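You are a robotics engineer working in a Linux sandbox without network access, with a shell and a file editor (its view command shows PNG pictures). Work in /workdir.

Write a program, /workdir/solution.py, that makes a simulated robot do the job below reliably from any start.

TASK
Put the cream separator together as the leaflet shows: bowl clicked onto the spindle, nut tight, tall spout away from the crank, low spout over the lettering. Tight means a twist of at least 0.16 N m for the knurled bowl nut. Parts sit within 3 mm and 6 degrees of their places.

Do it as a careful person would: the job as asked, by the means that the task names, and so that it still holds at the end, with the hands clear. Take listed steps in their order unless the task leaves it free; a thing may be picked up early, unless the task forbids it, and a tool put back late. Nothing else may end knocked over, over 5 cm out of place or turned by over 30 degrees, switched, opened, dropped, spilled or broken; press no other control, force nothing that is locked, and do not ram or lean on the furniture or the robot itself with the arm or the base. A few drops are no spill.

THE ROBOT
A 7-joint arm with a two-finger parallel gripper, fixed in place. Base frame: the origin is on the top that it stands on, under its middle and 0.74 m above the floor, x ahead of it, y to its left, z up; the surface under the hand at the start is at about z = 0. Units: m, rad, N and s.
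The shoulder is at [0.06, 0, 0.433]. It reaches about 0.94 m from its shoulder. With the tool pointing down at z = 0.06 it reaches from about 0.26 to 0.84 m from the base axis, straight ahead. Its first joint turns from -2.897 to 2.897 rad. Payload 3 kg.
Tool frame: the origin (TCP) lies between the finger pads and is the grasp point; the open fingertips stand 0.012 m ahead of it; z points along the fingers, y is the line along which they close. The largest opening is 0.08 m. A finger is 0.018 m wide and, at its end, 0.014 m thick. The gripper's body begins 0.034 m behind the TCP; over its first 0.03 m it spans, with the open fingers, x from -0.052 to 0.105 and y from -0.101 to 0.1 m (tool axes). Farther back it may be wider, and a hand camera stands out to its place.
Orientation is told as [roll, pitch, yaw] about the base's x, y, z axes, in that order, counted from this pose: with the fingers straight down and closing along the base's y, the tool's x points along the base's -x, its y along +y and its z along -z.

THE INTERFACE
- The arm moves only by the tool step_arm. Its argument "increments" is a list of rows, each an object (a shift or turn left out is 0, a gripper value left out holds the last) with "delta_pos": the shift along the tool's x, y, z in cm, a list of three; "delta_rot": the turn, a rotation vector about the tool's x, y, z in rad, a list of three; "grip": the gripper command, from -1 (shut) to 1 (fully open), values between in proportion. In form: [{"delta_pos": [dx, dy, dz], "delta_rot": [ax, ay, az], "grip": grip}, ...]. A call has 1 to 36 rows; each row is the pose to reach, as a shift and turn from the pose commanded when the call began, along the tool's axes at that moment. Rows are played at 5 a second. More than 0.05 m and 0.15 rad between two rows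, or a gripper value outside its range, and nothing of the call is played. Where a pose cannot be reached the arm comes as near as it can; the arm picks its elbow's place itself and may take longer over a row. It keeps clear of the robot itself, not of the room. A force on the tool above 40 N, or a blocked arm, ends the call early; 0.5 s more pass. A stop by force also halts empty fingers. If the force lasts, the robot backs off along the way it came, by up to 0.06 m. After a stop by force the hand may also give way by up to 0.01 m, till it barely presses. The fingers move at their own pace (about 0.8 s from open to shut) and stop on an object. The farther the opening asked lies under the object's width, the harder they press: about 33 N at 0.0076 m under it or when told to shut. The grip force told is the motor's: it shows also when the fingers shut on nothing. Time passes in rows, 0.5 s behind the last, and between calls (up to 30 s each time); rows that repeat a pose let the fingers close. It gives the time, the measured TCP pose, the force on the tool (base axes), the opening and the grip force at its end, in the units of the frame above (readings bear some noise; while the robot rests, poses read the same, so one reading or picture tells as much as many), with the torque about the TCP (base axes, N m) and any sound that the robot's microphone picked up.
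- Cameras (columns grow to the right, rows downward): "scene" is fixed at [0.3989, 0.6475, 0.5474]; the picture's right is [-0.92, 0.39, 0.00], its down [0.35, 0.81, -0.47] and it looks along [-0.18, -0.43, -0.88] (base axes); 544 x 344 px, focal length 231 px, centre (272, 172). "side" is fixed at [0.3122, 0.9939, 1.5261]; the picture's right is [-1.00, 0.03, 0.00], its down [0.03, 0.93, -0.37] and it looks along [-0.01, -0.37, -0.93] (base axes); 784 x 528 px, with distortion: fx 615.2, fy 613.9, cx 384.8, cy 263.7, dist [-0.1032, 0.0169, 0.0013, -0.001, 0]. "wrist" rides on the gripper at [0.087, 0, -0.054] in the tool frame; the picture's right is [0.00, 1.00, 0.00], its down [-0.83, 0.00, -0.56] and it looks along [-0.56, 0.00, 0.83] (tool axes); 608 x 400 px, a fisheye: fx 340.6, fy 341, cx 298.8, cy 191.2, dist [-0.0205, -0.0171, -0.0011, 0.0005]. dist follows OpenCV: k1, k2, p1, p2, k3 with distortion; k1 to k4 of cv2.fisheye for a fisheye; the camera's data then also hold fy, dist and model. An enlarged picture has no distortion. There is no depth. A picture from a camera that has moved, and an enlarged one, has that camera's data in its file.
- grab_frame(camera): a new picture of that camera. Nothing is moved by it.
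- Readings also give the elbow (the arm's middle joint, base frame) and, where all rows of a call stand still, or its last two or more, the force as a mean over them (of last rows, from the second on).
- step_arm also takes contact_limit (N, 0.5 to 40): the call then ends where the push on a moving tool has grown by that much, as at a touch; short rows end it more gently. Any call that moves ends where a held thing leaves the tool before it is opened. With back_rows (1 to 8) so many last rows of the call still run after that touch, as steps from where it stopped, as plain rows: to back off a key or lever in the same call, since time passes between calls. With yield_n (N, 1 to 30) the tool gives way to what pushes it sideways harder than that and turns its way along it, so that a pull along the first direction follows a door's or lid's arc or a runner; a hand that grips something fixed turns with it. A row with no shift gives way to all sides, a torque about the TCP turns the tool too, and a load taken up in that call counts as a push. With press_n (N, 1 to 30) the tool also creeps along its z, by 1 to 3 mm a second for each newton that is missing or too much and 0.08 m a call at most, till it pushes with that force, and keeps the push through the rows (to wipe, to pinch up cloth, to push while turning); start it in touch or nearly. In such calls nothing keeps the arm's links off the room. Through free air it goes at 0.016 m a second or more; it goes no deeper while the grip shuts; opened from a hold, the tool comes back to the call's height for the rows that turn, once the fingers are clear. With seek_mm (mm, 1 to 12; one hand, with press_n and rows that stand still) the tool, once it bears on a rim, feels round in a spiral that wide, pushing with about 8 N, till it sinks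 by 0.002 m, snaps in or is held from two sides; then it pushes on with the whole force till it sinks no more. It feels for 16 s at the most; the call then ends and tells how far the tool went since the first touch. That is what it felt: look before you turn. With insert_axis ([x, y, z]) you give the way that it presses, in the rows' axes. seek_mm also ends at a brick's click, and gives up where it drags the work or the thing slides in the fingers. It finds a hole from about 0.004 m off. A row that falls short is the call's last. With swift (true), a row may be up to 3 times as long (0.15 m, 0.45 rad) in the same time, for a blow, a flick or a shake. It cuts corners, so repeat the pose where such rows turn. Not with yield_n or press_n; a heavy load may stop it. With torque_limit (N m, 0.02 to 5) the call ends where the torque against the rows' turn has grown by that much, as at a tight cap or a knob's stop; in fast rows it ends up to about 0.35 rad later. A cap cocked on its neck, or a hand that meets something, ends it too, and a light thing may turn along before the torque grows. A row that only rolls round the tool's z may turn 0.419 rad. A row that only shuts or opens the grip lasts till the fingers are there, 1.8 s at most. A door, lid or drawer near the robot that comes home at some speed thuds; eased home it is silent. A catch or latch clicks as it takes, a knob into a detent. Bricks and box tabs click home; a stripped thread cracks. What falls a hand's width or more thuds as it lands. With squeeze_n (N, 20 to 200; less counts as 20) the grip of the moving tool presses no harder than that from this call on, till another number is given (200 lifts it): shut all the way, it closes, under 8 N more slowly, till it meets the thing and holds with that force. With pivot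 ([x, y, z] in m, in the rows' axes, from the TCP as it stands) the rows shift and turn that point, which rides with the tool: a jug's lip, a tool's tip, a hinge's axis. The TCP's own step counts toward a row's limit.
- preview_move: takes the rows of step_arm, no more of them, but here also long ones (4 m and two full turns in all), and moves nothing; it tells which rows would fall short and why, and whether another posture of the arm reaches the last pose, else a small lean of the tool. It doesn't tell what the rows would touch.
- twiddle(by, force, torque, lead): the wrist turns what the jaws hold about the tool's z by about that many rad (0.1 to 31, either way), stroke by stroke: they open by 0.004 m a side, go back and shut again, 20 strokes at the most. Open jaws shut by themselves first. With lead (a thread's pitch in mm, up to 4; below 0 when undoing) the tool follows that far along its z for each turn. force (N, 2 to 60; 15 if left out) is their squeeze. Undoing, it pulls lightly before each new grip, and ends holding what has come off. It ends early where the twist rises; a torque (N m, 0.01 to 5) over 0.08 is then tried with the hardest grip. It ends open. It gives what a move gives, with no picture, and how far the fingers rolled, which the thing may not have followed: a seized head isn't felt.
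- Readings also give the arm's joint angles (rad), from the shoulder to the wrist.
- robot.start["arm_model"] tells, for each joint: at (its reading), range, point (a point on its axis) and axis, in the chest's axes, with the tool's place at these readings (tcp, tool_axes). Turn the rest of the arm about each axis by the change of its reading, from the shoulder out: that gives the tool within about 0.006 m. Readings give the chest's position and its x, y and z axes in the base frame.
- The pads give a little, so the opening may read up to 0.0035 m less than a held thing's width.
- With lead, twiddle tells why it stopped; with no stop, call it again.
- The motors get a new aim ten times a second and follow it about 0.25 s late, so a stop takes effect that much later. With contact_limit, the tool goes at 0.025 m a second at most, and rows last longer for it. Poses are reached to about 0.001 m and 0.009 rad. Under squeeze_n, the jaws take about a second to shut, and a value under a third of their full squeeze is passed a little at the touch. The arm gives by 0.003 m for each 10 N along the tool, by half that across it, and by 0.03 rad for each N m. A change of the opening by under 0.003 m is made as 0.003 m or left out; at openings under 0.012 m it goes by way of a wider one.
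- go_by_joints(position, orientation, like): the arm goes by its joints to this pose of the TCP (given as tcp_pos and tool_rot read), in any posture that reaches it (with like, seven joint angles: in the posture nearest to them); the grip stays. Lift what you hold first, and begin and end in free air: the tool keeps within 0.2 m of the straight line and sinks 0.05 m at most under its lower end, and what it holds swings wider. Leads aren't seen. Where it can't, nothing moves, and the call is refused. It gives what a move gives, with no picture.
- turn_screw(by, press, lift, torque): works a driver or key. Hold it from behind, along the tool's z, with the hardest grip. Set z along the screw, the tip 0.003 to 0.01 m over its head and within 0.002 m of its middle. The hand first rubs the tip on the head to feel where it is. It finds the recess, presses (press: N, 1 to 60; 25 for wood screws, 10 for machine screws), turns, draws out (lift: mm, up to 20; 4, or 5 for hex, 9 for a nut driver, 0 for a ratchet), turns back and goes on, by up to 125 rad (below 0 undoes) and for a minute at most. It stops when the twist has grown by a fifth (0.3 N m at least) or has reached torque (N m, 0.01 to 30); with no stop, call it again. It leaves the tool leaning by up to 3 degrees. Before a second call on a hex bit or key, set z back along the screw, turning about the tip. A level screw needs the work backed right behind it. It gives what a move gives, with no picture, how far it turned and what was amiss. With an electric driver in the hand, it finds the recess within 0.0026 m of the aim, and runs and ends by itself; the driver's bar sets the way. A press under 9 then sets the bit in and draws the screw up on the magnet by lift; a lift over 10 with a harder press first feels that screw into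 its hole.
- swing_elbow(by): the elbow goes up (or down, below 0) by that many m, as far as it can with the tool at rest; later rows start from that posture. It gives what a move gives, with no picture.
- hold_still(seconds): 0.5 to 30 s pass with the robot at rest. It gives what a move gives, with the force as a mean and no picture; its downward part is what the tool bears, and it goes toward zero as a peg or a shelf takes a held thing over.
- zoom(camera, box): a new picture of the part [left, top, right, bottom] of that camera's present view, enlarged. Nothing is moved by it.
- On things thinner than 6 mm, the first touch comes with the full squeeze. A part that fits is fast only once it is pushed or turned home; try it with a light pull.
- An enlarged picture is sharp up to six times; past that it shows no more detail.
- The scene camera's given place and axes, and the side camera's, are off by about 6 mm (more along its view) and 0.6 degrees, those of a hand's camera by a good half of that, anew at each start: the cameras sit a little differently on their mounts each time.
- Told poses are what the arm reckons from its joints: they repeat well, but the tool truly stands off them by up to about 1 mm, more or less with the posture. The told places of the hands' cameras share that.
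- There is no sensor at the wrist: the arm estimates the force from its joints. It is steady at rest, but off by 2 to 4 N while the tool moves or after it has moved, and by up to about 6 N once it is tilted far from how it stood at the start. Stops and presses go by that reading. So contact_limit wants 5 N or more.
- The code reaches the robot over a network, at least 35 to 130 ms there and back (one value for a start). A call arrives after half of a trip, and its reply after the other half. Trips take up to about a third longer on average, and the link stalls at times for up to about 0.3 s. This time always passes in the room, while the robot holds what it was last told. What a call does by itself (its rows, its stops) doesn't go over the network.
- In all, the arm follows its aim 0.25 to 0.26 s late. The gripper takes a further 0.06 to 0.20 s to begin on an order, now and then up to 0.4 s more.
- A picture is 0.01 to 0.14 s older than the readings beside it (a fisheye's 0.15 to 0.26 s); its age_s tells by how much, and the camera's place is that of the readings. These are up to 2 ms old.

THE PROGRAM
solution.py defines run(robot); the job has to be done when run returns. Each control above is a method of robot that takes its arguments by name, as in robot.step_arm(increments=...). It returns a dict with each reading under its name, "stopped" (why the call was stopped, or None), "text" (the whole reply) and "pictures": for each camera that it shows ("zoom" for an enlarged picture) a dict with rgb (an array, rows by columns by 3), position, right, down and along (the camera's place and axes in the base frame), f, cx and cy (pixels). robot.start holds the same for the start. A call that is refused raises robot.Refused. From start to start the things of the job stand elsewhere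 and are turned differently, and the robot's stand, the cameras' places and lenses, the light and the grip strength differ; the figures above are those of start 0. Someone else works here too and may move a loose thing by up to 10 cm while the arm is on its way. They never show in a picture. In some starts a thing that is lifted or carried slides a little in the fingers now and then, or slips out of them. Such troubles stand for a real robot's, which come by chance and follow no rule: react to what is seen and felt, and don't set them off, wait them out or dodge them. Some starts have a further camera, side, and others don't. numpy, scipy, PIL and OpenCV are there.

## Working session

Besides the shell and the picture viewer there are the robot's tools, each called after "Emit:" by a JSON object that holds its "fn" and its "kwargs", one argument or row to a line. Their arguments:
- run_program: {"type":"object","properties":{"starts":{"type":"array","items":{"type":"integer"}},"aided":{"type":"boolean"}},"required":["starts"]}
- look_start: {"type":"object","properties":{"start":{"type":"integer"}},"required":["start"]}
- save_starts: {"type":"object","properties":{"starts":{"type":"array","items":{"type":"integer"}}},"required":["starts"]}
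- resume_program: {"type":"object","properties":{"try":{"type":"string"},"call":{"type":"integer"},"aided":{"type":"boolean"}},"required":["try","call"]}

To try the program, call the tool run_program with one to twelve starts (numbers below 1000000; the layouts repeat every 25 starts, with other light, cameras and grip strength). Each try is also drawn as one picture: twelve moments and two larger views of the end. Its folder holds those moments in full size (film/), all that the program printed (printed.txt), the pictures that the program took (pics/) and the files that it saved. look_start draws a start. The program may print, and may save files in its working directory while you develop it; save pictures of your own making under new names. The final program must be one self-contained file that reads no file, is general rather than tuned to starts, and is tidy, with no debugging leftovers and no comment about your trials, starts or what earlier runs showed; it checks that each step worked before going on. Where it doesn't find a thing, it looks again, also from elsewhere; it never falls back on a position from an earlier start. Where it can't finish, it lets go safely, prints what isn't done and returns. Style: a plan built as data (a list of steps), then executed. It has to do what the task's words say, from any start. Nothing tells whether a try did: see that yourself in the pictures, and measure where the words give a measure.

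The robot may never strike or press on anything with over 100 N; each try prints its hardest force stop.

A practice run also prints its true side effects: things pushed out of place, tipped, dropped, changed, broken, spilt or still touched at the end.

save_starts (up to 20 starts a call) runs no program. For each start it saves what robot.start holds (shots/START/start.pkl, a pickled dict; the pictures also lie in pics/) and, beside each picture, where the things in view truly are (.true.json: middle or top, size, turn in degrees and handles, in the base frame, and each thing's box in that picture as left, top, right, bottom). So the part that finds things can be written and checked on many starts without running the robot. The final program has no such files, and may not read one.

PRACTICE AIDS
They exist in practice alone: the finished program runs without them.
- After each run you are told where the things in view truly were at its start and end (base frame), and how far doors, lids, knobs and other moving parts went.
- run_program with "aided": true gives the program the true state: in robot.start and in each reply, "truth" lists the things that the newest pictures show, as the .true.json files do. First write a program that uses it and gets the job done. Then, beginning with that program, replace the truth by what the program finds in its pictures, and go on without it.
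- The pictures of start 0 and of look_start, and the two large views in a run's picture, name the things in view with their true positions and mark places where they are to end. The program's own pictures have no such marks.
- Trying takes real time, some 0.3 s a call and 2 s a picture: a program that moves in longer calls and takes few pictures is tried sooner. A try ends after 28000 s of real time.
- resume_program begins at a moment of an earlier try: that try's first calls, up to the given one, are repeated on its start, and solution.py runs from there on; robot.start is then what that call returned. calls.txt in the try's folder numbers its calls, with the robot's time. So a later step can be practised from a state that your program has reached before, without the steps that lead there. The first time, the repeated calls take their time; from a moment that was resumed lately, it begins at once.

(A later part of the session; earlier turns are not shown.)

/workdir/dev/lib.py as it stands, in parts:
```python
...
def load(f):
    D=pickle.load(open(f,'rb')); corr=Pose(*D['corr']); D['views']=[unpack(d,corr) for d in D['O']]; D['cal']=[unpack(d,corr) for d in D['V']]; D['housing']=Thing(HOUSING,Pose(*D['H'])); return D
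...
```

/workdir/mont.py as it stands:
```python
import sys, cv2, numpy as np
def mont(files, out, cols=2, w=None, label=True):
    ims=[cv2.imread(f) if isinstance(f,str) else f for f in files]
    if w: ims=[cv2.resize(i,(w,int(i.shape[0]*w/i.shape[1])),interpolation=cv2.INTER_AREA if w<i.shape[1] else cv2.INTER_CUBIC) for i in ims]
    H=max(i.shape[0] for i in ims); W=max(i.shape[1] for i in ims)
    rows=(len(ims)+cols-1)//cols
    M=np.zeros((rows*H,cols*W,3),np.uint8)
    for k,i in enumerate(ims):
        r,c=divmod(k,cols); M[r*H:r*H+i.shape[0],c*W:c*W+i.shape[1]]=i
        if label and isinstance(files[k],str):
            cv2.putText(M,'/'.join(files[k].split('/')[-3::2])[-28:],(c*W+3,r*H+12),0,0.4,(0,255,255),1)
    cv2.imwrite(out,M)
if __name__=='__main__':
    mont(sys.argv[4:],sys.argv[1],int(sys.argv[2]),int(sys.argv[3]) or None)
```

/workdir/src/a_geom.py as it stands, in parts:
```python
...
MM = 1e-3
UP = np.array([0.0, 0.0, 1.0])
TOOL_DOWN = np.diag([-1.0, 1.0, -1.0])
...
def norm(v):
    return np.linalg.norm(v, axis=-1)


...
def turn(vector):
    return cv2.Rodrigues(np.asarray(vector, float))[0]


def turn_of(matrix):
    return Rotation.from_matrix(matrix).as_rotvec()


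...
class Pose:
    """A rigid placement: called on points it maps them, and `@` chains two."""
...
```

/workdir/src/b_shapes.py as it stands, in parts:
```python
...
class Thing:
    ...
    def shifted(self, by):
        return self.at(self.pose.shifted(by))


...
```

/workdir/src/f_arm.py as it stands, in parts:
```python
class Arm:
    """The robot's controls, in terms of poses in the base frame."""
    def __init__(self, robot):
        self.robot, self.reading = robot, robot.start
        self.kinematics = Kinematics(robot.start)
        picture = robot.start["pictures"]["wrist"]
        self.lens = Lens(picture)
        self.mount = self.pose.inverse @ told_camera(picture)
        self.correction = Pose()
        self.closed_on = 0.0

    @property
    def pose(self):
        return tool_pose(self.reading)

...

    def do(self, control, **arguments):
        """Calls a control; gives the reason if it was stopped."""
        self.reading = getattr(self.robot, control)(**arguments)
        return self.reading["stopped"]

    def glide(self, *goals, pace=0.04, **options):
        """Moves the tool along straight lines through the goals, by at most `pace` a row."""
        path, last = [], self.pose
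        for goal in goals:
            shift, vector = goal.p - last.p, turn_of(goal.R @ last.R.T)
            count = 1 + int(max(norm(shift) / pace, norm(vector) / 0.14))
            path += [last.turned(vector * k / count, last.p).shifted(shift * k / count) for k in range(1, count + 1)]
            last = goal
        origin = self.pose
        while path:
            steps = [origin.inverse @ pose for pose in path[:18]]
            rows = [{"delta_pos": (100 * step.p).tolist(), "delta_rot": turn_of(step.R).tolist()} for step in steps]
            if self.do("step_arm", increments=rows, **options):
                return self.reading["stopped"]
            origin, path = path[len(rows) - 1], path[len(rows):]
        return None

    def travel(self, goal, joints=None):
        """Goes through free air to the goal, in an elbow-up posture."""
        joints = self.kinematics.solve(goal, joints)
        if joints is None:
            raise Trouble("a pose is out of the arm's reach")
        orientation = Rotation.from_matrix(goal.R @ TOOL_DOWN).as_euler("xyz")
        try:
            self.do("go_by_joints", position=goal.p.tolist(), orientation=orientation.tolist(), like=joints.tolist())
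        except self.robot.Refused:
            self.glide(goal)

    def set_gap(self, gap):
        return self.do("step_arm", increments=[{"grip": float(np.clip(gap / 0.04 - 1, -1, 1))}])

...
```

```bash
cd /workdir && awk '/^== 10 /{p=1} p' runs/013_start4/printed.txt | grep -v '^     [A-Z]' | cut -c1-330 | awk '/twid/{q=1} q||/^==/' | head -90
```

```text
== 10 nut after call 220 real 221s
    #311 twid0 {'by': 25, 'force': 20, 'torque': 0.25, 'lead': 2} t608.9 p[1.9 2.2 228.8] F[-0.5 1.8 -0.2] g47.9/0 stops so far: 2, the hardest at 40 N fingers rolled: 17.802 strokes: 7
    #312 twid0 {'by': 25, 'force': 20, 'torque': 0.25, 'lead': 2} t674.0 p[1.5 1.5 223.0] F[1.1 0.6 -0.4] g47.9/0 stops so far: 2, the hardest at 40 N fingers rolled: 15.533 strokes: 6
    #313 twid0 {'by': 25, 'force': 20, 'torque': 0.25, 'lead': 2} t711.0 p[1.5 1.5 221.5] F[-0.2 1.5 -0.1] g48.2/0 stops so far: 2, the hardest at 40 N fingers rolled: 5.445 strokes: 4 stopped: the twist at the wrist rose to the torque asked for
    #314 step1  t711.9 p[1.5 1.5 221.4] F[0.1 1.3 0.0] g37.0/0 stops so far: 2, the hardest at 40 N
    #315 step3  t713.1 p[1.1 2.1 276.7] F[-0.2 0.5 0.5] g37.0/0 stops so far: 2, the hardest at 40 N
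    #316 step1  t714.2 p[1.1 2.1 276.6] F[-0.1 0.5 0.6] g70.0/0 stops so far: 2, the hardest at 40 N
  place@317: NUT [0.8 1.0 209.9] tilt 0.2 yaw 150 s0.78 moved [0.6 0.3 -0.4]
== 11 tall spout after call 317 real 1285s
  grasp (2.7s): cost 4.2 lean 0 tool tilt 0
    #318 step1  t718.6 p[1.1 2.0 276.5] F[-0.1 0.4 0.7] g20.1/0 stops so far: 2, the hardest at 40 N
    #319 step17  t722.6 p[-337.2 42.4 132.0] F[1.7 -0.1 -0.3] g20.1/0 stops so far: 2, the hardest at 40 N
  inspect@320: TALL_SPOUT [-305.7 80.0 -0.1] tilt 0.2 yaw 169 s0.80 err [-0.0 0.5 -0.8] true tilt 0 moved [1.8 0.6 1.2]
    #321 step2  t723.9 p[-337.7 43.6 107.0] F[0.7 2.3 -1.3] g20.1/0 stops so far: 2, the hardest at 40 N
    #322 step1 {'contact_limit': 8} t725.4 p[-337.0 44.3 84.6] F[0.4 1.9 -1.0] g20.1/0 stops so far: 2, the hardest at 40 N
    #323 step1  t726.5 p[-337.0 44.3 84.5] F[0.2 2.2 -1.2] g3.0/41 stops so far: 2, the hardest at 40 N
    #324 step3  t727.7 p[-335.7 43.9 124.9] F[0.6 2.3 -3.6] g3.0/41 stops so far: 2, the hardest at 40 N
  in_hand@325: TALL_SPOUT [-306.3 80.6 40.0] tilt 0.8 yaw 172 s0.77 err [0.4 -0.9 -0.6] true tilt 0 moved [-1.4 -0.8 -0.4]
    #326 step11  t730.9 p[-185.5 -177.3 110.6] F[-0.3 1.0 -1.6] g3.0/41 stops so far: 2, the hardest at 40 N
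  in_hand@327: TALL_SPOUT [-150.9 -145.8 25.9] tilt 0.2 yaw 165 s0.75 err [0.5 -0.7 -0.1] true tilt 1 moved [0.3 -0.1 0.2]
    #328 step1 {'contact_limit': 6} t733.3 p[-184.5 -177.0 84.4] F[-0.6 3.1 -0.9] g3.0/40 stops so far: 2, the hardest at 40 N stopped in row 1: touch
    #329 step1  t734.7 p[-184.5 -177.0 84.2] F[-0.8 3.7 0.8] g9.9/0 stops so far: 2, the hardest at 40 N
    #330 step3  t735.9 p[-184.6 -176.8 140.1] F[0.6 1.5 0.3] g9.9/0 stops so far: 2, the hardest at 40 N
    #331 step1  t737.2 p[-184.6 -176.9 140.0] F[0.3 1.5 0.6] g70.3/0 stops so far: 2, the hardest at 40 N
  grasp (2.4s): cost 3.7 lean 0 tool tilt 0
    #332 step1  t740.8 p[-184.6 -176.9 139.9] F[0.5 1.5 0.4] g19.5/0 stops so far: 2, the hardest at 40 N
    #333 step6  t742.6 p[-183.6 -179.0 131.6] F[0.8 3.4 -0.4] g19.5/0 stops so far: 2, the hardest at 40 N
  inspect@334: TALL_SPOUT [-150.2 -144.6 -0.1] tilt 0.2 yaw 165 s0.80 err [0.2 -0.2 -1.0] true tilt 0 moved [-0.5 0.3 0.2]
    #335 step2  t744.1 p[-184.5 -179.0 106.8] F[1.2 1.5 -0.8] g19.5/0 stops so far: 2, the hardest at 40 N
    #336 step1 {'contact_limit': 8} t745.5 p[-184.5 -178.1 84.7] F[1.6 1.0 -1.0] g19.5/0 stops so far: 2, the hardest at 40 N
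    #337 step1  t746.5 p[-184.3 -178.0 84.7] F[1.5 2.6 2.0] g3.3/41 stops so far: 2, the hardest at 40 N
    #338 step3  t747.7 p[-184.3 -178.1 125.1] F[-2.1 2.8 -2.0] g3.3/41 stops so far: 2, the hardest at 40 N
  in_hand@339: TALL_SPOUT [-151.2 -144.3 39.7] tilt 0.3 yaw 166 s0.74 err [0.7 -0.0 -1.1] true tilt 0 moved [-1.0 -0.4 -0.5]
    #340 step15  t751.7 p[-24.3 -41.6 337.3] F[-0.3 1.3 -1.2] g3.3/41 stops so far: 2, the hardest at 40 N
  in_hand@341: TALL_SPOUT [0.5 -0.8 252.2] tilt 0.4 yaw 180 s0.77 err [-0.3 -0.3 -0.8] true tilt 0 moved [0.2 -0.0 0.1]
    #342 step1  t752.9 p[-24.0 -40.2 317.4] F[0.5 2.0 -0.4] g3.3/41 stops so far: 2, the hardest at 40 N
    #343 step3 {'contact_limit': 6} t758.1 p[-24.1 -41.0 209.4] F[0.3 3.9 -1.3] g3.3/41 stops so far: 2, the hardest at 40 N stopped in row 3: touch
    #344 step1  t759.6 p[-24.2 -41.1 209.6] F[0.6 3.5 0.2] g10.2/0 stops so far: 2, the hardest at 40 N
    #345 step3  t760.7 p[-24.0 -40.4 264.5] F[-1.2 2.0 -1.6] g10.2/0 stops so far: 2, the hardest at 40 N
    #346 step1  t761.9 p[-23.8 -40.6 264.6] F[-1.5 2.5 -1.4] g70.3/0 stops so far: 2, the hardest at 40 N
  place@347: TALL_SPOUT [-0.0 0.5 117.7] tilt 0.2 yaw -180 s0.81 err [-0.2 -0.6 -1.1] true tilt 0 moved [-0.3 0.4 -2.3]
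== 12 low spout after call 347 real 1397s
  grasp (0.0s): cost 0.4 lean 0 tool tilt 0
    #348 step1  t763.5 p[-23.9 -40.6 264.5] F[-1.4 2.5 -1.3] g20.5/0 stops so far: 2, the hardest at 40 N
    #349 step18  t767.6 p[-320.6 -67.9 94.7] F[0.7 0.4 0.6] g20.5/0 stops so far: 2, the hardest at 40 N
    #350 step2  t768.6 p[-336.3 -61.7 83.6] F[-0.5 3.2 -1.4] g20.5/0 stops so far: 2, the hardest at 40 N
  inspect@351: LOW_SPOUT [-288.6 -50.0 -0.0] tilt 0.1 yaw 180 s0.81 err [0.9 -0.3 -0.8] true tilt 0 moved [2.1 1.3 0.7]
    #352 step2  t769.9 p[-335.0 -62.3 58.8] F[0.7 1.9 0.9] g20.5/0 stops so far: 2, the hardest at 40 N
    #353 step1 {'contact_limit': 8} t771.3 p[-334.4 -62.0 36.9] F[1.4 2.4 2.4] g20.5/0 stops so far: 2, the hardest at 40 N
    #354 step1  t772.3 p[-334.4 -62.4 37.6] F[2.4 1.4 3.5] g3.6/41 stops so far: 2, the hardest at 40 N
    #355 step3  t773.4 p[-334.1 -61.8 76.6] F[0.5 0.6 -1.7] g3.6/41 stops so far: 2, the hardest at 40 N
  in_hand@356: LOW_SPOUT [-288.7 -49.6 39.6] tilt 0.1 yaw 179 s0.71 err [0.2 0.0 -0.3] true tilt 0 moved [-0.5 -0.2 -0.1]
    #357 step18  t778.0 p[-74.0 -77.1 279.6] F[-1.2 2.2 -0.3] g3.6/41 stops so far: 2, the hardest at 40 N
    #358 step6  t779.8 p[12.9 -47.1 289.0] F[0.9 2.0 -1.0] g3.6/41 stops so far: 2, the hardest at 40 N
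  in_hand@359: LOW_SPOUT [-0.4 -1.7 251.1] tilt 0.5 yaw -91 s0.67 err [-0.3 -1.0 -0.9] true tilt 0 moved [-0.6 -0.6 -1.0]
    #360 step1  t780.9 p[14.0 -44.7 269.4] F[1.2 3.5 -0.7] g3.6/41 stops so far: 2, the hardest at 40 N
    #361 step1 {'contact_limit': 6} t782.8 p[14.5 -44.7 237.6] F[-0.8 2.7 -0.4] g3.6/41 stops so far: 2, the hardest at 40 N
    #362 step1  t784.2 p[14.4 -44.8 237.6] F[-0.7 2.7 1.2] g10.6/0 stops so far: 2, the hardest at 40 N
    #363 step3  t785.4 p[14.0 -44.6 292.2] F[-0.9 1.8 -0.3] g10.6/0 stops so far: 2, the hardest at 40 N
    #364 step1  t786.7 p[14.1 -44.7 292.0] F[-0.7 1.9 0.0] g70.6/0 stops so far: 2, the hardest at 40 N
  place@365: LOW_SPOUT [-0.1 -0.3 197.4] tilt 0.4 yaw -89 s0.80 err [-0.4 -0.8 -1.3] true tilt 0 moved [0.1 -0.6 -5.1]
== 13 float chamber after call 365 real 1447s
  grasp (0.1s): cost 0.6 lean 0 tool tilt 1
    #366 step1  t788.5 p[14.1 -44.7 292.0] F[-0.9 1.8 0.0] g74.6/0 stops so far: 2, the hardest at 40 N
    #367 step13  t791.7 p[188.1 -2.5 80.2] F[0.9 2.1 0.5] g74.6/0 stops so far: 2, the hardest at 40 N
  inspect@368: CHAMBER [191.6 -0.5 0.5] tilt 0.1 yaw 86 s0.87 err [1.2 -0.2 -0.2] true tilt 0 moved [1.1 3.1 4.5]
    #369 step2  t793.1 p[192.4 -0.7 54.7] F[-0.2 1.5 0.2] g74.6/0 stops so far: 2, the hardest at 40 N
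    #370 step1 {'contact_limit': 8} t794.6 p[191.4 -0.2 32.9] F[2.0 1.0 -0.4] g74.6/0 stops so far: 2, the hardest at 40 N
    #371 step1  t796.0 p[191.3 -0.1 32.8] F[2.0 1.3 -0.6] g57.8/40 stops so far: 2, the hardest at 40 N
    #372 step3  t797.2 p[190.9 0.1 72.8] F[0.8 0.0 -1.8] g57.8/41 stops so far: 2, the hardest at 40 N
  in_hand@373: CHAMBER [191.2 0.1 39.5] tilt 0.1 yaw 80 s0.81 err [0.5 -0.0 -1.3] true tilt 0 moved [-0.0 0.2 -1.0]
    #374 step16  t801.5 p[-0.3 0.3 302.6] F[1.8 3.1 -3.1] g57.8/41 stops so far: 2, the hardest at 40 N
  in_hand@375: CHAMBER [-0.4 -0.5 269.8] tilt 0.2 yaw 30 s0.83 err [0.7 -1.1 -0.9] true tilt 0 moved [0.3 -0.5 0.6]
    #376 step1  t802.5 p[0.8 0.4 282.7] F[0.1 1.5 -1.6] g57.8/41 stops so far: 2, the hardest at 40 N
    #377 step1 {'contact_limit': 6} t803.8 p[0.2 1.0 265.4] F[0.9 1.7 -1.4] g57.8/41 stops so far: 2, the hardest at 40 N
    #378 step1  t804.8 p[0.2 0.9 265.4] F[1.2 1.7 -0.2] g63.7/0 stops so far: 2, the hardest at 40 N
    #379 step3  t805.9 p[-0.3 1.4 320.4] F[1.5 1.4 -2.2] g63.7/0 stops so far: 2, the hardest at 40 N
    #380 step1  t806.9 p[-0.3 1.2 320.2] F[1.2 1.5 -1.9] g69.6/0 stops so far: 2, the hardest at 40 N
  place@381: CHAMBER [-0.0 0.4 231.3] tilt 0.1 yaw 33 s0.82 err [0.3 -0.3 -1.4] true tilt 0 moved [-0.4 0.3 -5.2]
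== 14 float after call 381 real 1491s
  grasp (6.1s): cost inf 
  grasp (0.1s): cost 0.6 lean 0 tool tilt 1
    #382 step1  t815.2 p[-0.3 1.2 320.2] F[1.3 1.7 -2.2] g28.1/0 stops so far: 2, the hardest at 40 N
    #383 step18  t819.4 p[410.4 -199.6 87.3] F[0.6 1.1 0.0] g28.1/0 stops so far: 2, the hardest at 40 N
    #384 step2  t820.3 p[426.5 -189.3 61.5] F[1.6 1.9 -0.2] g28.1/0 stops so far: 2, the hardest at 40 N
  inspect@385: FLOAT [426.3 -181.4 -0.8] tilt 0.1 yaw 112 s0.81 err [0.4 0.1 -1.6] true tilt 0 moved [-5.7 5.6 8.0]
    #386 step2  t821.8 p[426.7 -181.3 46.2] F[0.5 1.8 -0.2] g28.1/0 stops so far: 2, the hardest at 40 N
    #387 step1 {'contact_limit': 8} t823.2 p[426.1 -181.3 24.5] F[0.3 3.4 0.2] g28.1/0 stops so far: 2, the hardest at 40 N
    #388 step1  t824.4 p[426.1 -181.1 24.4] F[-0.6 3.4 0.2] g10.9/41 stops so far: 2, the hardest at 40 N
    #389 step3  t825.5 p[426.3 -181.0 64.4] F[0.3 1.2 -1.4] g10.9/41 stops so far: 2, the hardest at 40 N
```

```bash
cd /workdir && ls; ls runs | tail -20; ls runs/013_start4 | head -100 | tr '\n' ' '; ls runs/013_start4/film; python3 -c "
import json
d=json.load(open([f for f in __import__('glob').glob('shots/4/**/*.true.json',recursive=True)][0]))
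print(json.dumps(d)[:3000])"
```

```text
data
dev
mk.sh
mont.py
pics
runs
shots
solution.py
src
start0
tmp
005_start0
006_start0
006_start1
006_start14
006_start2
006_start3
006_start4
006_start6
006_start7
006_start8
006_start9
007_start1
007_start8
008_start1
009_start1
009_start8
010_start4
011_start4
012_start4
013_start4
calls.txt film film.png o162_DISC.jpg o173_DISC.jpg o178_DISC.jpg o180_DISC.jpg o186_DISC.jpg o190_TOP_DISC.jpg o195_TOP_DISC.jpg o198_TOP_DISC.jpg o204_TOP_DISC.jpg o207_HOOD.jpg o212_HOOD.jpg o214_HOOD.jpg o220_HOOD.jpg o298_HOLDER.jpg o299_STOPPER.jpg o300_NUT.jpg o305_NUT.jpg o308_NUT.jpg o317_NUT.jpg o320_TALL_SPOUT.jpg o325_TALL_SPOUT.jpg o327_TALL_SPOUT.jpg o334_TALL_SPOUT.jpg o339_TALL_SPOUT.jpg o341_TALL_SPOUT.jpg o347_TALL_SPOUT.jpg o351_LOW_SPOUT.jpg o356_LOW_SPOUT.jpg o359_LOW_SPOUT.jpg o365_LOW_SPOUT.jpg o368_CHAMBER.jpg o373_CHAMBER.jpg o375_CHAMBER.jpg o381_CHAMBER.jpg o385_FLOAT.jpg o390_FLOAT.jpg o394_FLOAT.jpg o401_FLOAT.jpg o406_FLOAT.jpg o408_FLOAT.jpg o415_FLOAT.jpg o420_FLOAT.jpg o422_FLOAT.jpg o429_FLOAT.jpg o434_FLOAT.jpg o436_FLOAT.jpg o443_FLOAT.jpg o448_FLOAT.jpg o450_FLOAT.jpg o457_FLOAT.jpg o462_FLOAT.jpg o464_FLOAT.jpg pics printed.txt solution.py states.pkl views.pkl 00_270s.png
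01_303s.png
02_337s.png
03_379s.png
04_431s.png
05_481s.png
06_508s.png
07_609s.png
08_711s.png
09_792s.png
10_879s.png
11_974s.png
{"time_s": 0.0, "things": [{"name": "copper distributor", "centre": [0.22, -0.643, 0.022], "size": [0.054, 0.054, 0.024], "yaw": -106.0, "tilt": 0, "foot_top_z": [0.01, 0.034]}, {"name": "skimming disc", "centre": [0.343, -0.501, 0.022], "size": [0.058, 0.055, 0.024], "yaw": -44.0, "tilt": 0, "foot_top_z": [0.01, 0.034], "box": [-22, -12, 28, 55]}, {"name": "skimming disc", "centre": [0.41, -0.417, 0.022], "size": [0.058, 0.055, 0.024], "yaw": 45.0, "tilt": 0, "foot_top_z": [0.01, 0.034], "box": [24, 22, 72, 83]}, {"name": "skimming disc", "centre": [0.518, -0.376, 0.022], "size": [0.058, 0.055, 0.024], "yaw": -50.0, "tilt": 0, "foot_top_z": [0.01, 0.034], "box": [68, 105, 109, 152]}, {"name": "skimming disc", "centre": [0.577, -0.256, 0.022], "size": [0.058, 0.055, 0.024], "yaw": 62.0, "tilt": 0, "foot_top_z": [0.01, 0.034], "box": [159, 147, 206, 190]}, {"name": "skimming disc", "centre": [0.377, -0.056, 0.022], "size": [0.058, 0.055, 0.024], "yaw": 13.0, "tilt": 0, "foot_top_z": [0.01, 0.034], "box": [331, -44, 397, 18]}, {"name": "skimming disc", "centre": [0.664, -0.21, 0.022], "size": [0.058, 0.055, 0.024], "yaw": -177.0, "tilt": 0, "foot_top_z": [0.01, 0.034], "box": [206, 209, 249, 247]}, {"name": "brass top disc", "centre": [0.283, -0.544, 0.023], "size": [0.058, 0.055, 0.025], "yaw": 45.0, "tilt": 0, "foot_top_z": [0.01, 0.035], "box": [-39, -43, 13, 30]}, {"name": "bowl hood", "centre": [0.238, -0.244, 0.064], "size": [0.068, 0.068, 0.108], "yaw": 145.0, "tilt": 0, "foot_top_z": [0.01, 0.118], "handles": [[0.238, -0.244, 0.113]], "box": [55, -168, 220, -56]}, {"name": "tall milk spout", "centre": [0.102, -0.391, 0.054], "size": [0.158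, 0.1, 0.087], "yaw": -145.0, "tilt": 0, "foot_top_z": [0.01, 0.097], "handles": [[0.165, -0.347, 0.091]]}, {"name": "low cream spout", "centre": [0.208, -0.476, 0.031], "size": [0.158, 0.1, 0.041], "yaw": -135.0, "tilt": 0, "foot_top_z": [0.01, 0.051], "handles": [[0.263, -0.421, 0.045]], "box": [-27, -125, 83, -2]}, {"name": "float chamber", "centre": [0.535, -0.083, 0.03], "size": [0.1, 0.1, 0.039], "yaw": 127.0, "tilt": 0, "foot_top_z": [0.01, 0.049], "handles": [[0.535, -0.083, 0.037]], "box": [284, 92, 379, 179]}, {"name": "copper float", "centre": [0.83, -0.047, 0.023], "size": [0.044, 0.044, 0.025], "yaw": -50.0, "tilt": 0, "foot_top_z": [0.01, 0.035], "box": [329, 297, 357, 319]}, {"name": "milk tank", "centre": [0.677, 0.04, 0.044], "size": [0.13, 0.13, 0.068], "yaw": 76.0, "tilt": 0, "foot_top_z": [0.01, 0.078], "handles": [[0.738, 0.025, 0.072]], "box": [373, 209, 479, 305]}, {"name": "tank stopper", "centre": [0.484, -0.004, 0.05], "size": [0.022, 0.022, 0.08], "yaw": 45.0, "tilt": 0, "foot_top_z": [0.01, 0.09], "box": [407, 93, 444, 132]}, {"name": "bowl bottom", "centre": [0.311, -0.361, 0.073], "size": [0.076, 0.076, 0.126], "yaw": 45.0, "tilt": 0, "foot_top_z": [0.01, 0.136], "handles": [[0.311, -0.361, 0.08]], "box": [-31, -92, 124, 46]}]}
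```

```bash
cd /workdir && awk '/^== 9 /{p=1} /^== 10 /{p=0} p' runs/013_start4/printed.txt | grep -v '^     [A-Z]' | sed 's/stops so far.* N//' | cut -c1-230 | head -40; awk '/^== 10 /{p=1} /twid/{p=0} p' runs/013_start4/printed.txt | grep -v '^     [A-Z]' | sed 's/stops so far.* N//' | cut -c1-230 | tail -18; tail -5 runs/013_start4/printed.txt | cut -c1-300
```

```text
== 9 hood after call 204 real 147s
  grasp (1.1s): cost 1.6 lean 0 tool tilt 1
    #205 step1  t339.6 p[1.6 0.8 275.7] F[-0.3 0.6 -0.2] g47.5/0 
    #206 step8  t341.8 p[-135.2 93.3 156.6] F[1.2 -0.5 0.5] g47.5/0 
  inspect@207: HOOD [-133.4 93.8 0.6] tilt 0.1 yaw -7 s0.89 err [0.7 -0.6 0.2] true tilt 0 moved [1.6 1.9 -3.3]
    #208 step2  t343.2 p[-133.7 93.8 133.8] F[2.1 1.2 0.8] g47.5/0 
    #209 step1 {'contact_limit': 8} t344.7 p[-133.5 94.0 110.4] F[2.4 0.7 1.1] g47.5/0 
    #210 step1  t346.7 p[-133.4 93.6 111.3] F[0.8 1.2 0.4] g29.4/41  (the readings are from after the stop); the commanded pose is now the measured one
    #211 step3  t347.9 p[-133.0 94.1 151.1] F[1.8 1.1 -1.5] g29.4/41 
  in_hand@212: HOOD [-133.4 94.5 40.6] tilt 0.2 yaw -3 s0.83 err [0.2 -0.3 0.2] true tilt 0 moved [-0.7 -0.1 -0.7]
    #213 step12  t351.5 p[0.7 1.4 358.4] F[0.9 0.4 0.9] g29.4/40 
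  in_hand@214: HOOD [0.2 1.2 247.9] tilt 0.3 yaw 32 s0.79 err [-0.3 -0.6 -0.5] true tilt 0 moved [-0.2 0.0 -0.0]
    #215 step1  t352.7 p[0.7 1.3 339.0] F[0.7 1.7 -0.6] g29.4/41 
    #216 step4 {'contact_limit': 6} t358.6 p[2.1 0.6 212.9] F[1.5 1.3 -2.5] g29.4/41  (the readings are from after the stop); the commanded pose is now the measured one
    #217 step1  t359.6 p[2.1 0.6 212.8] F[1.4 1.5 -0.7] g38.3/0 
    #218 step3  t360.7 p[2.6 1.0 267.9] F[0.5 2.5 -0.9] g38.3/0 
    #219 step1  t362.1 p[2.6 1.0 267.7] F[0.6 2.1 -0.7] g70.3/0 
  place@220: HOOD [0.6 0.5 102.3] tilt 0.1 yaw 29 s0.83 err [-0.4 -0.7 -0.2] true tilt 0 moved [0.7 -0.1 -0.2]
  survey (38.6s): 
  grasp (0.3s): cost 11.9 lean 0 tool tilt 5
    #295 step1  t523.5 p[374.8 100.3 406.7] F[0.3 0.8 0.6] g46.9/0 
    #296 step18  t527.6 p[281.1 117.6 93.1] F[-0.5 2.9 -1.2] g46.9/0 
    #297 step3  t528.8 p[250.8 121.1 62.4] F[2.2 2.4 -0.3] g46.9/0 
  inspect@298: HOLDER [210.7 92.8 -0.2] tilt 0.3 yaw -90 s0.79 moved [-0.2 2.8 4.3]
  inspect@299: STOPPER [210.7 93.0 -0.4] tilt 0.3 yaw -48 s0.75 err [0.0 1.0 -0.7] true tilt 0 moved [1.1 2.8 -0.5]
  inspect@300: NUT [253.9 122.2 -0.7] tilt 0.2 yaw -94 s0.79 moved [-0.3 2.4 -1.9]
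    #301 step2  t530.9 p[254.7 121.5 36.6] F[0.8 3.2 -1.0] g46.9/0 
    #302 step1 {'contact_limit': 8} t532.4 p[252.8 122.8 12.8] F[-0.4 3.5 2.8] g46.9/0 
    #303 step1  t533.5 p[252.8 122.9 12.9] F[-0.1 3.8 0.2] g31.0/41 
    #304 step3  t534.7 p[252.6 122.6 52.8] F[1.7 2.4 -2.5] g31.0/41 
  in_hand@305: NUT [253.0 122.9 39.0] tilt 0.1 yaw -91 s0.80 moved [-1.0 0.2 -0.3]
    #306 step18  t539.4 p[118.3 28.8 222.2] F[-0.2 -0.2 -1.6] g31.0/41 
    #307 step13  t542.6 p[0.9 1.6 262.0] F[-0.5 0.9 0.1] g31.0/41 
  in_hand@308: NUT [0.7 0.4 248.7] tilt 0.3 yaw 150 s0.78 moved [0.4 -0.7 0.5]
    #309 step1  t543.7 p[0.1 2.4 242.0] F[0.9 -0.2 -0.8] g31.0/41 
    #310 step1 {'contact_limit': 6} t544.9 p[0.3 3.0 233.9] F[-0.8 1.9 -0.7] g30.7/41  stopped in row 1: touch
  File "solution.py", line 1366, in fit_part
    raise Trouble("it would not go on")
<run_path>.Trouble: it would not go on

------------------------------------------------------------------------------------------------------------------------------------------------------------------------------------------------------------------------------------------------------------------------------------------------------------
```

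```bash
cd /workdir && python3 mont.py tmp/m.jpg 3 500 runs/013_start4/o381_CHAMBER.jpg runs/013_start4/o365_LOW_SPOUT.jpg runs/013_start4/o317_NUT.jpg runs/013_start4/o220_HOOD.jpg runs/013_start4/o207_HOOD.jpg runs/013_start4/o385_FLOAT.jpg; ls tmp | head -80 | tr '\n' ' '
```

```text
a.png b.png c.png cal.npy l0.png l1.png l2.png m.jpg o1 o2 objs.pkl t.py 
```

View /workdir/tmp/m.jpg

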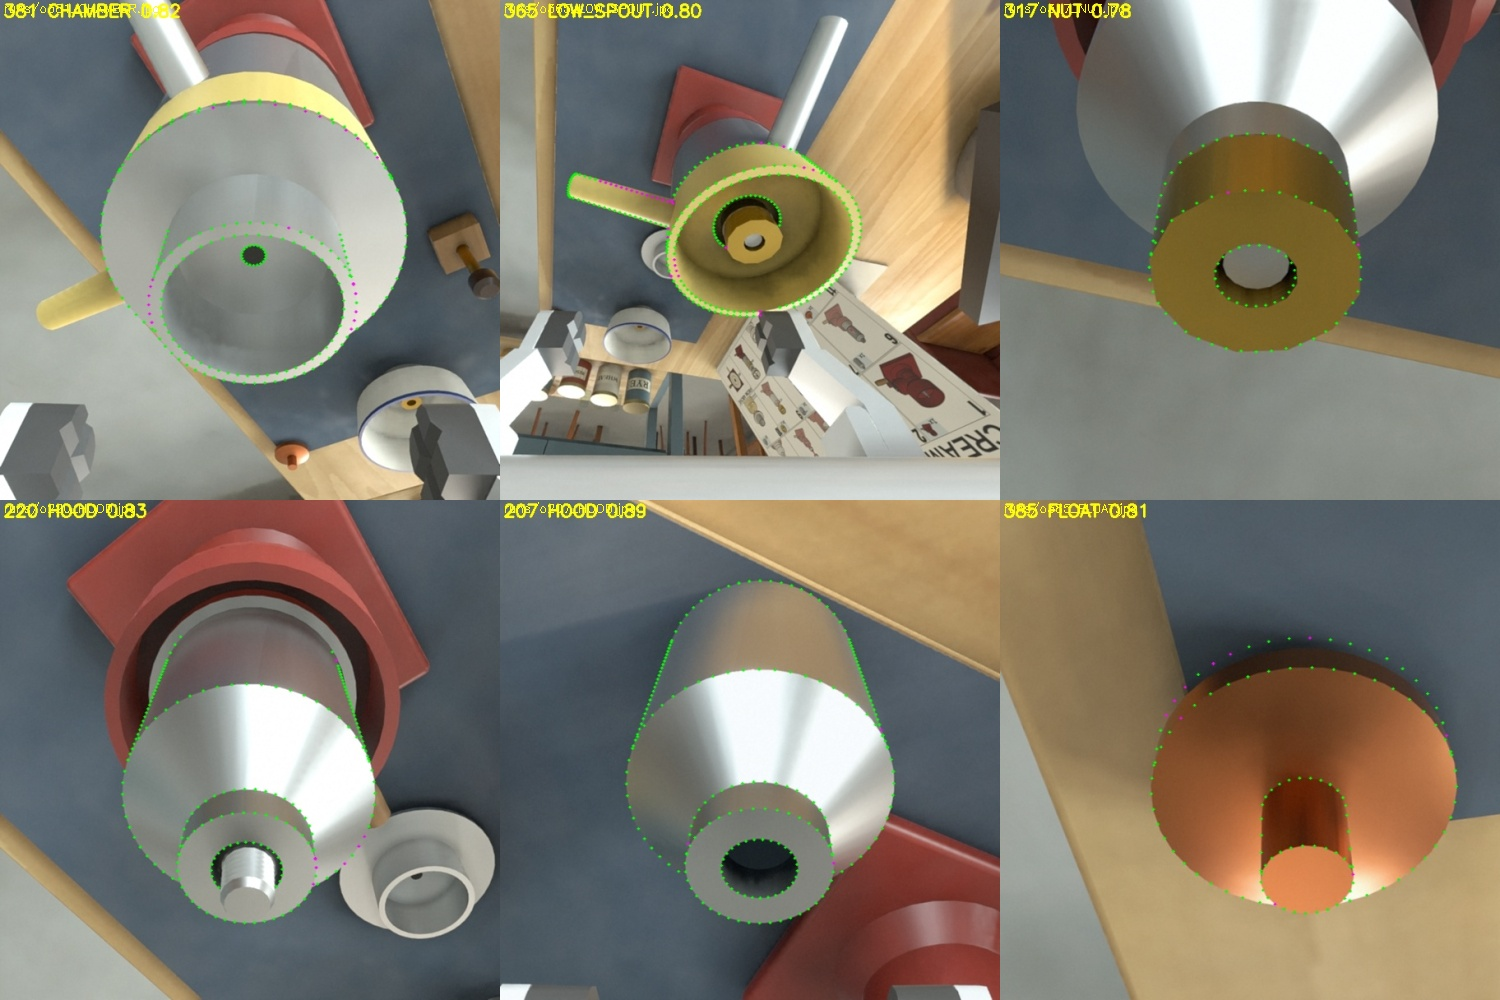

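```bash
cd /workdir && sed -n '308,311p;340,343p' runs/013_start4/calls.txt | cut -c1-300; nproc; free -g | head -2
```

```text
308 542.6 s zoom
309 543.7 s step_arm
310 544.9 s step_arm
311 608.9 s twiddle
340 751.7 s step_arm
341 751.7 s zoom
342 752.9 s step_arm
343 758.1 s step_arm
2
               total        used        free      shared  buff/cache   available
Mem:               3           0           3           0           0           3
```

```bash
cd /workdir && cat src/a_geom.py src/b_shapes.py src/c_cam.py src/e_kin.py src/f_arm.py > solution.py && cat >> solution.py <<'E'
np.set_printoptions(precision=2, suppress=True, linewidth=200)
def run(robot):
    arm = Arm(robot)
    goal = Pose([0.42, -0.15, 0.45], turn(UP*-0.3) @ TOOL_DOWN)
    arm.travel(goal)
    cmd = goal
    def go(d, n=1, **o):
        nonlocal cmd
        rows = [{"delta_pos": (cmd.R.T @ np.array(d) * 0.1 * k / n).tolist()} for k in range(1, n+1)]
        arm.do("step_arm", increments=rows, **o); cmd = cmd.shifted(np.array(d)*MM)
        print(d, n, o, 'err', (arm.pose.p - cmd.p)*1000, 'rot', turn_of(arm.pose.R @ cmd.R.T)*1000, 'F', np.array(arm.reading['force']), 't', arm.reading['clock'])
    go([0,0,0]); go([0,0,0])
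    for k in range(3): go([0,0,-20])
    for k in range(3): go([0,0,-5], contact_limit=6)
    for k in range(2): go([0,0,20])
    for k in range(3): go([1,0,0])
    for k in range(3): go([-1,0,0])
    for k in range(3): go([0,1,0])
    for k in range(3): go([0,-1,0])
    go([0,0,0], 3)
    go([0,30,0]); go([0,0,-20]); go([0,0,-20], 4); go([0,0,40]); go([0,-30,0]); go([0,0,-20]); go([0,0,-20], 4)
    go([0,0,40]); go([30,0,0]); go([0,0,-20]); go([0,0,-20], 4); go([0,0,40]); go([-30,0,0]); go([0,0,-20]); go([0,0,-20], 4)
    print('-'*2000)
E
```

```text
(no output)
```

Emit:
{"fn": "run_program", "kwargs": {
  "starts": [4],
  "aided": true
}}

```text
start 4: the program ran to its end; ended at 34 s after 39 calls; force stops 0; side effects: none; picture: runs/014_start4/film.png
truly, at the start (base frame, m): copper distributor middle [0.22, -0.643, 0.022], turned -106.0 degrees; skimming disc middle [0.343, -0.501, 0.022], turned -44.0 degrees; skimming disc middle [0.41, -0.417, 0.022], turned 45.0 degrees; skimming disc middle [0.518, -0.376, 0.022], turned -50.0 degrees; skimming disc middle [0.577, -0.256, 0.022], turned 62.0 degrees; skimming disc middle [0.377, -0.056, 0.022], turned 13.0 degrees; skimming disc middle [0.664, -0.21, 0.022], turned -177.0 degrees; brass top disc middle [0.283, -0.544, 0.023], turned 45.0 degrees; bowl hood middle [0.238, -0.244, 0.064], turned 145.0 degrees; tall milk spout middle [0.102, -0.391, 0.054], turned -145.0 degrees; low cream spout middle [0.208, -0.476, 0.031], turned -135.0 degrees; float chamber middle [0.535, -0.083, 0.03], turned 127.0 degrees; copper float middle [0.83, -0.047, 0.023], turned -50.0 degrees; milk tank middle [0.677, 0.04, 0.044], turned 76.0 degrees; tank stopper middle [0.484, -0.004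, 0.05], turned 45.0 degrees; bowl bottom middle [0.311, -0.361, 0.073], turned 45.0 degrees
truly, at the end (base frame, m): copper distributor middle [0.22, -0.643, 0.022], turned -106.0 degrees; skimming disc middle [0.343, -0.501, 0.022], turned -44.0 degrees; skimming disc middle [0.41, -0.417, 0.022], turned 45.0 degrees; skimming disc middle [0.518, -0.376, 0.022], turned -50.0 degrees; skimming disc middle [0.577, -0.256, 0.022], turned 62.0 degrees; skimming disc middle [0.377, -0.056, 0.022], turned 13.0 degrees; skimming disc middle [0.664, -0.21, 0.022], turned -177.0 degrees; brass top disc middle [0.283, -0.544, 0.023], turned 45.0 degrees; bowl hood middle [0.238, -0.244, 0.064], turned 145.0 degrees; tall milk spout middle [0.102, -0.391, 0.054], turned -145.0 degrees; low cream spout middle [0.208, -0.476, 0.031], turned -135.0 degrees; float chamber middle [0.535, -0.083, 0.03], turned 127.0 degrees; copper float middle [0.83, -0.047, 0.023], turned -50.0 degrees; milk tank middle [0.677, 0.04, 0.044], turned 76.0 degrees; tank stopper middle [0.484, -0.004, 0.05], turned 45.0 degrees; bowl bottom middle [0.311, -0.361, 0.073], turned 45.0 degrees
0, -20] 1 {} err [-0.4  0.  -0.3] rot [0.88 2.87 2.  ] F [1.  2.5 0.6] t 28.7
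[0, 0, -20] 4 {} err [ 0.2 -0.2 -0.3] rot [0.88 2.87 2.  ] F [ 0.7  1.3 -1.6] t 30.1
[0, 0, 40] 1 {} err [-0.1 -0.4  0.2] rot [0.59 1.91 2.  ] F [ 1.   1.7 -0.3] t 30.9
[-30, 0, 0] 1 {} err [-0.2  0.3 -0.1] rot [ 1.91 -0.59  2.  ] F [0.3 1.3 0.3] t 31.6
[0, 0, -20] 1 {} err [ 0.2  0.3 -0.4] rot [0.88 2.87 2.  ] F [0.4 0.8 1. ] t 32.4
[0, 0, -20] 4 {} err [ 0.1  0.3 -0.1] rot [0.88 2.87 2.  ] F [ 0.7 -0.5  0.9] t 33.7
-----------------------------------------------------------------------------------------------------------------------------------------------------------------------------------------------------------------------------------------------------------------------------------------------------------------------------------------------------------------------------------------------------------------------------------------------------------------------------------------------------------------------------------------------------------------------------------------------------------------------------------------------------------------------------------------------------------------------------------------------------------------------------------------------------------------------------------------------------------------------------------------------------------------------------------------------------------------------------------------------------------------------------------------------------------------------------------------------------------------------------------------------------------------------------------------------------------------------------------------------------------------------------------------------------------------------------------------------------------------------------------------------------------------------------------------------------------------------------------------------------------------------------------------------------------------------------------------------------------------------------------------------------------------------------------------------------------------------------------------------------------------------------------------------------------------------------------------------------------------------------------------------------------------------------------------------------------------------------------------------------------------------------------------------------------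---------------------
```

```bash
cd /workdir && head -38 runs/014_start4/printed.txt | sed 's/{}//; s/ t .*//' | cut -c1-110
```

```text
[0, 0, 0] 1  err [0.2 0.  0.1] rot [0.59 1.91 1.  ] F [ 1.8  1.6 -0.3]
[0, 0, 0] 1  err [0.2 0.  0. ] rot [0.59 1.91 1.  ] F [ 1.9  1.7 -0.4]
[0, 0, -20] 1  err [ 0.   0.1 -0.2] rot [1.18 3.82 1.  ] F [0.9 0.9 1.2]
[0, 0, -20] 1  err [-0.1  0.1  0. ] rot [1.18 3.82 1.  ] F [0.8 2.3 0.5]
[0, 0, -20] 1  err [0.1 0.1 0. ] rot [1.18 3.82 1.  ] F [0.  2.4 1.3]
[0, 0, -5] 1 {'contact_limit': 6} err [0.1 0.  0.2] rot [0.59 1.91 1.  ] F [-0.1  2.2  0. ]
[0, 0, -5] 1 {'contact_limit': 6} err [ 0.1  0.  -0.3] rot [1.18 3.82 1.  ] F [-0.2  1.4  0.9]
[0, 0, -5] 1 {'contact_limit': 6} err [ 0.3 -0.3  0.1] rot [0.59 1.91 1.  ] F [0.6 2.1 1.5]
[0, 0, 20] 1  err [ 0.2 -0.3 -0.1] rot [0.59 1.91 1.  ] F [ 1.   1.2 -0.7]
[0, 0, 20] 1  err [ 0.  -0.1  0.1] rot [0.59 1.91 1.  ] F [0.4 0.8 0.2]
[1, 0, 0] 1  err [ 0.1 -0.1  0. ] rot [1.18 3.82 1.  ] F [0.2 0.8 0.4]
[1, 0, 0] 1  err [0.2 0.  0. ] rot [1.18 3.82 1.  ] F [-0.5  0.8  0.1]
[1, 0, 0] 1  err [ 0.4  0.1 -0.1] rot [1.18 3.82 1.  ] F [-0.6  1.2 -0.2]
[-1, 0, 0] 1  err [ 0.4  0.  -0.1] rot [0.59 1.91 1.  ] F [-0.8  1.  -0.2]
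[-1, 0, 0] 1  err [ 0.2  0.1 -0.2] rot [0.59 1.91 1.  ] F [-1.   1.1 -0.1]
[-1, 0, 0] 1  err [ 0.1 -0.2 -0.1] rot [1.18 3.82 1.  ] F [-0.7  1.1 -0.2]
[0, 1, 0] 1  err [ 0.2  0.  -0.4] rot [1.18 3.82 1.  ] F [-0.5  1.6 -0.6]
[0, 1, 0] 1  err [ 0.2  0.  -0.3] rot [1.18 3.82 1.  ] F [-0.2  1.2 -0.2]
[0, 1, 0] 1  err [ 0.1 -0.2 -0.3] rot [1.18 3.82 1.  ] F [ 0.   1.5 -0.1]
[0, -1, 0] 1  err [ 0.2 -0.2 -0.1] rot [0.59 1.91 1.  ] F [ 0.3  1.5 -0.2]
[0, -1, 0] 1  err [ 0.   0.  -0.5] rot [0.59 1.91 1.  ] F [ 0.5  2.1 -0.1]
[0, -1, 0] 1  err [ 0.1 -0.1 -0.4] rot [0.59 1.91 1.  ] F [ 0.4  1.9 -0.1]
[0, 0, 0] 3  err [ 0.1 -0.1 -0.5] rot [1.18 3.82 1.  ] F [0.3 2.1 0. ]
[0, 30, 0] 1  err [0.2 0.4 0. ] rot [-0.36  2.21  0.  ] F [ 0.7  1.2 -0.1]
[0, 0, -20] 1  err [ 0.3  0.5 -0.2] rot [1.18 3.82 1.  ] F [-0.6  2.6 -0.1]
[0, 0, -20] 4  err [0.  0.6 0.4] rot [1.18 3.82 1.  ] F [-0.1  3.1  0.4]
[0, 0, 40] 1  err [0.2 0.2 0.5] rot [0. 0. 1.] F [ 1.1  1.9 -1.1]
[0, -30, 0] 1  err [-0.4 -0.1  0.3] rot [3.09 3.23 1.  ] F [-1.5  1.6 -1. ]
[0, 0, -20] 1  err [-0.5  0.   0. ] rot [1.18 3.82 1.  ] F [-0.3  1.4  0.9]
[0, 0, -20] 4  err [0.3 0.2 0.1] rot [1.18 3.82 1.  ] F [-0.6  1.6 -0.4]
[0, 0, 40] 1  err [0.1 0.1 0.6] rot [0. 0. 1.] F [ 0.5  0.3 -2. ]
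[30, 0, 0] 1  err [ 0.2  0.  -0.5] rot [1.47 4.78 2.  ] F [ 0.4  2.7 -0.2]
[0, 0, -20] 1  err [-0.4  0.  -0.3] rot [0.88 2.87 2.  ] F [1.  2.5 0.6]
[0, 0, -20] 4  err [ 0.2 -0.2 -0.3] rot [0.88 2.87 2.  ] F [ 0.7  1.3 -1.6]
[0, 0, 40] 1  err [-0.1 -0.4  0.2] rot [0.59 1.91 2.  ] F [ 1.   1.7 -0.3]
[-30, 0, 0] 1  err [-0.2  0.3 -0.1] rot [ 1.91 -0.59  2.  ] F [0.3 1.3 0.3]
[0, 0, -20] 1  err [ 0.2  0.3 -0.4] rot [0.88 2.87 2.  ] F [0.4 0.8 1. ]
[0, 0, -20] 4  err [ 0.1  0.3 -0.1] rot [0.88 2.87 2.  ] F [ 0.7 -0.5  0.9]
```

```bash
cd /workdir && grep -h -i -m3 "snap\|sound" runs/01[01]_start4/printed.txt | cut -c1-300
python3 - <<'E'
import re
p='/workdir/src/f_arm.py'; s=open(p).read()
s=s.replace('''        self.correction = Pose()
        self.closed_on = 0.0
''','''        self.correction = Pose()             # from the camera's told place to its true one
        self.aim = self.pose                 # the pose last commanded, from which rows count
        self.closed_on = 0.0
''')
s=s.replace('''    def do(self, control, **arguments):
        """Calls a control; gives the reason if it was stopped."""
        self.reading = getattr(self.robot, control)(**arguments)
        return self.reading["stopped"]
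''','''    def do(self, control, aim=None, **arguments):
        """Calls a control that is to end at the aim; gives the reason if it was stopped."""
        self.reading = getattr(self.robot, control)(**arguments)
        if aim is None or "commanded pose is now" in self.reading["text"] or apart(aim, self.pose) > 0.004:
            self.aim = self.pose
        else:
            self.aim = aim.shifted((self.pose.p - aim.p) / 2)
        return self.reading["stopped"]
''')
s=s.replace('''        path, last = [], self.pose
''','''        path, last = [], self.aim
''')
s=s.replace('''        origin = self.pose
        while path:
            steps = [origin.inverse @ pose for pose in path[:18]]
            rows = [{"delta_pos": (100 * step.p).tolist(), "delta_rot": turn_of(step.R).tolist()} for step in steps]
            if self.do("step_arm", increments=rows, **options):
                return self.reading["stopped"]
            origin, path = path[len(rows) - 1], path[len(rows):]
        return None
''','''        while path:
            steps = [self.aim.inverse @ pose for pose in path[:18]]
            rows = [{"delta_pos": (100 * step.p).tolist(), "delta_rot": turn_of(step.R).tolist()} for step in steps]
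            aim, path = path[len(rows) - 1], path[len(rows):]
            if self.do("step_arm", aim, increments=rows, **options) or apart(aim, self.pose) > 0.008:
                return self.reading["stopped"] or "it fell short"
        return None
''')
s=s.replace('self.do("go_by_joints", position','self.do("go_by_joints", goal, position')
s=s.replace('self.do("step_arm", increments=[{"grip"','self.do("step_arm", self.aim, increments=[{"grip"')
open(p,'w').write(s)
p='/workdir/src/a_geom.py'; s=open(p).read()
s+='''

def apart(a, b):
    """How far two poses differ, a turn counted as the way it takes a point 0.1 m off."""
    return norm(a.p - b.p) + 0.1 * norm(turn_of(a.R @ b.R.T))
'''
open(p,'w').write(s)
E
```

```text
    #46 step1 {'contact_limit': 30} t93.2 p[0.7 1.8 187.4] F[-3.1 4.3 -1.3] g15.8/41 heard: snap stopped in row 1: the force on the tool changed by as much as was asked; the commanded pose now lies on the row's line, as far along as the tool got
```

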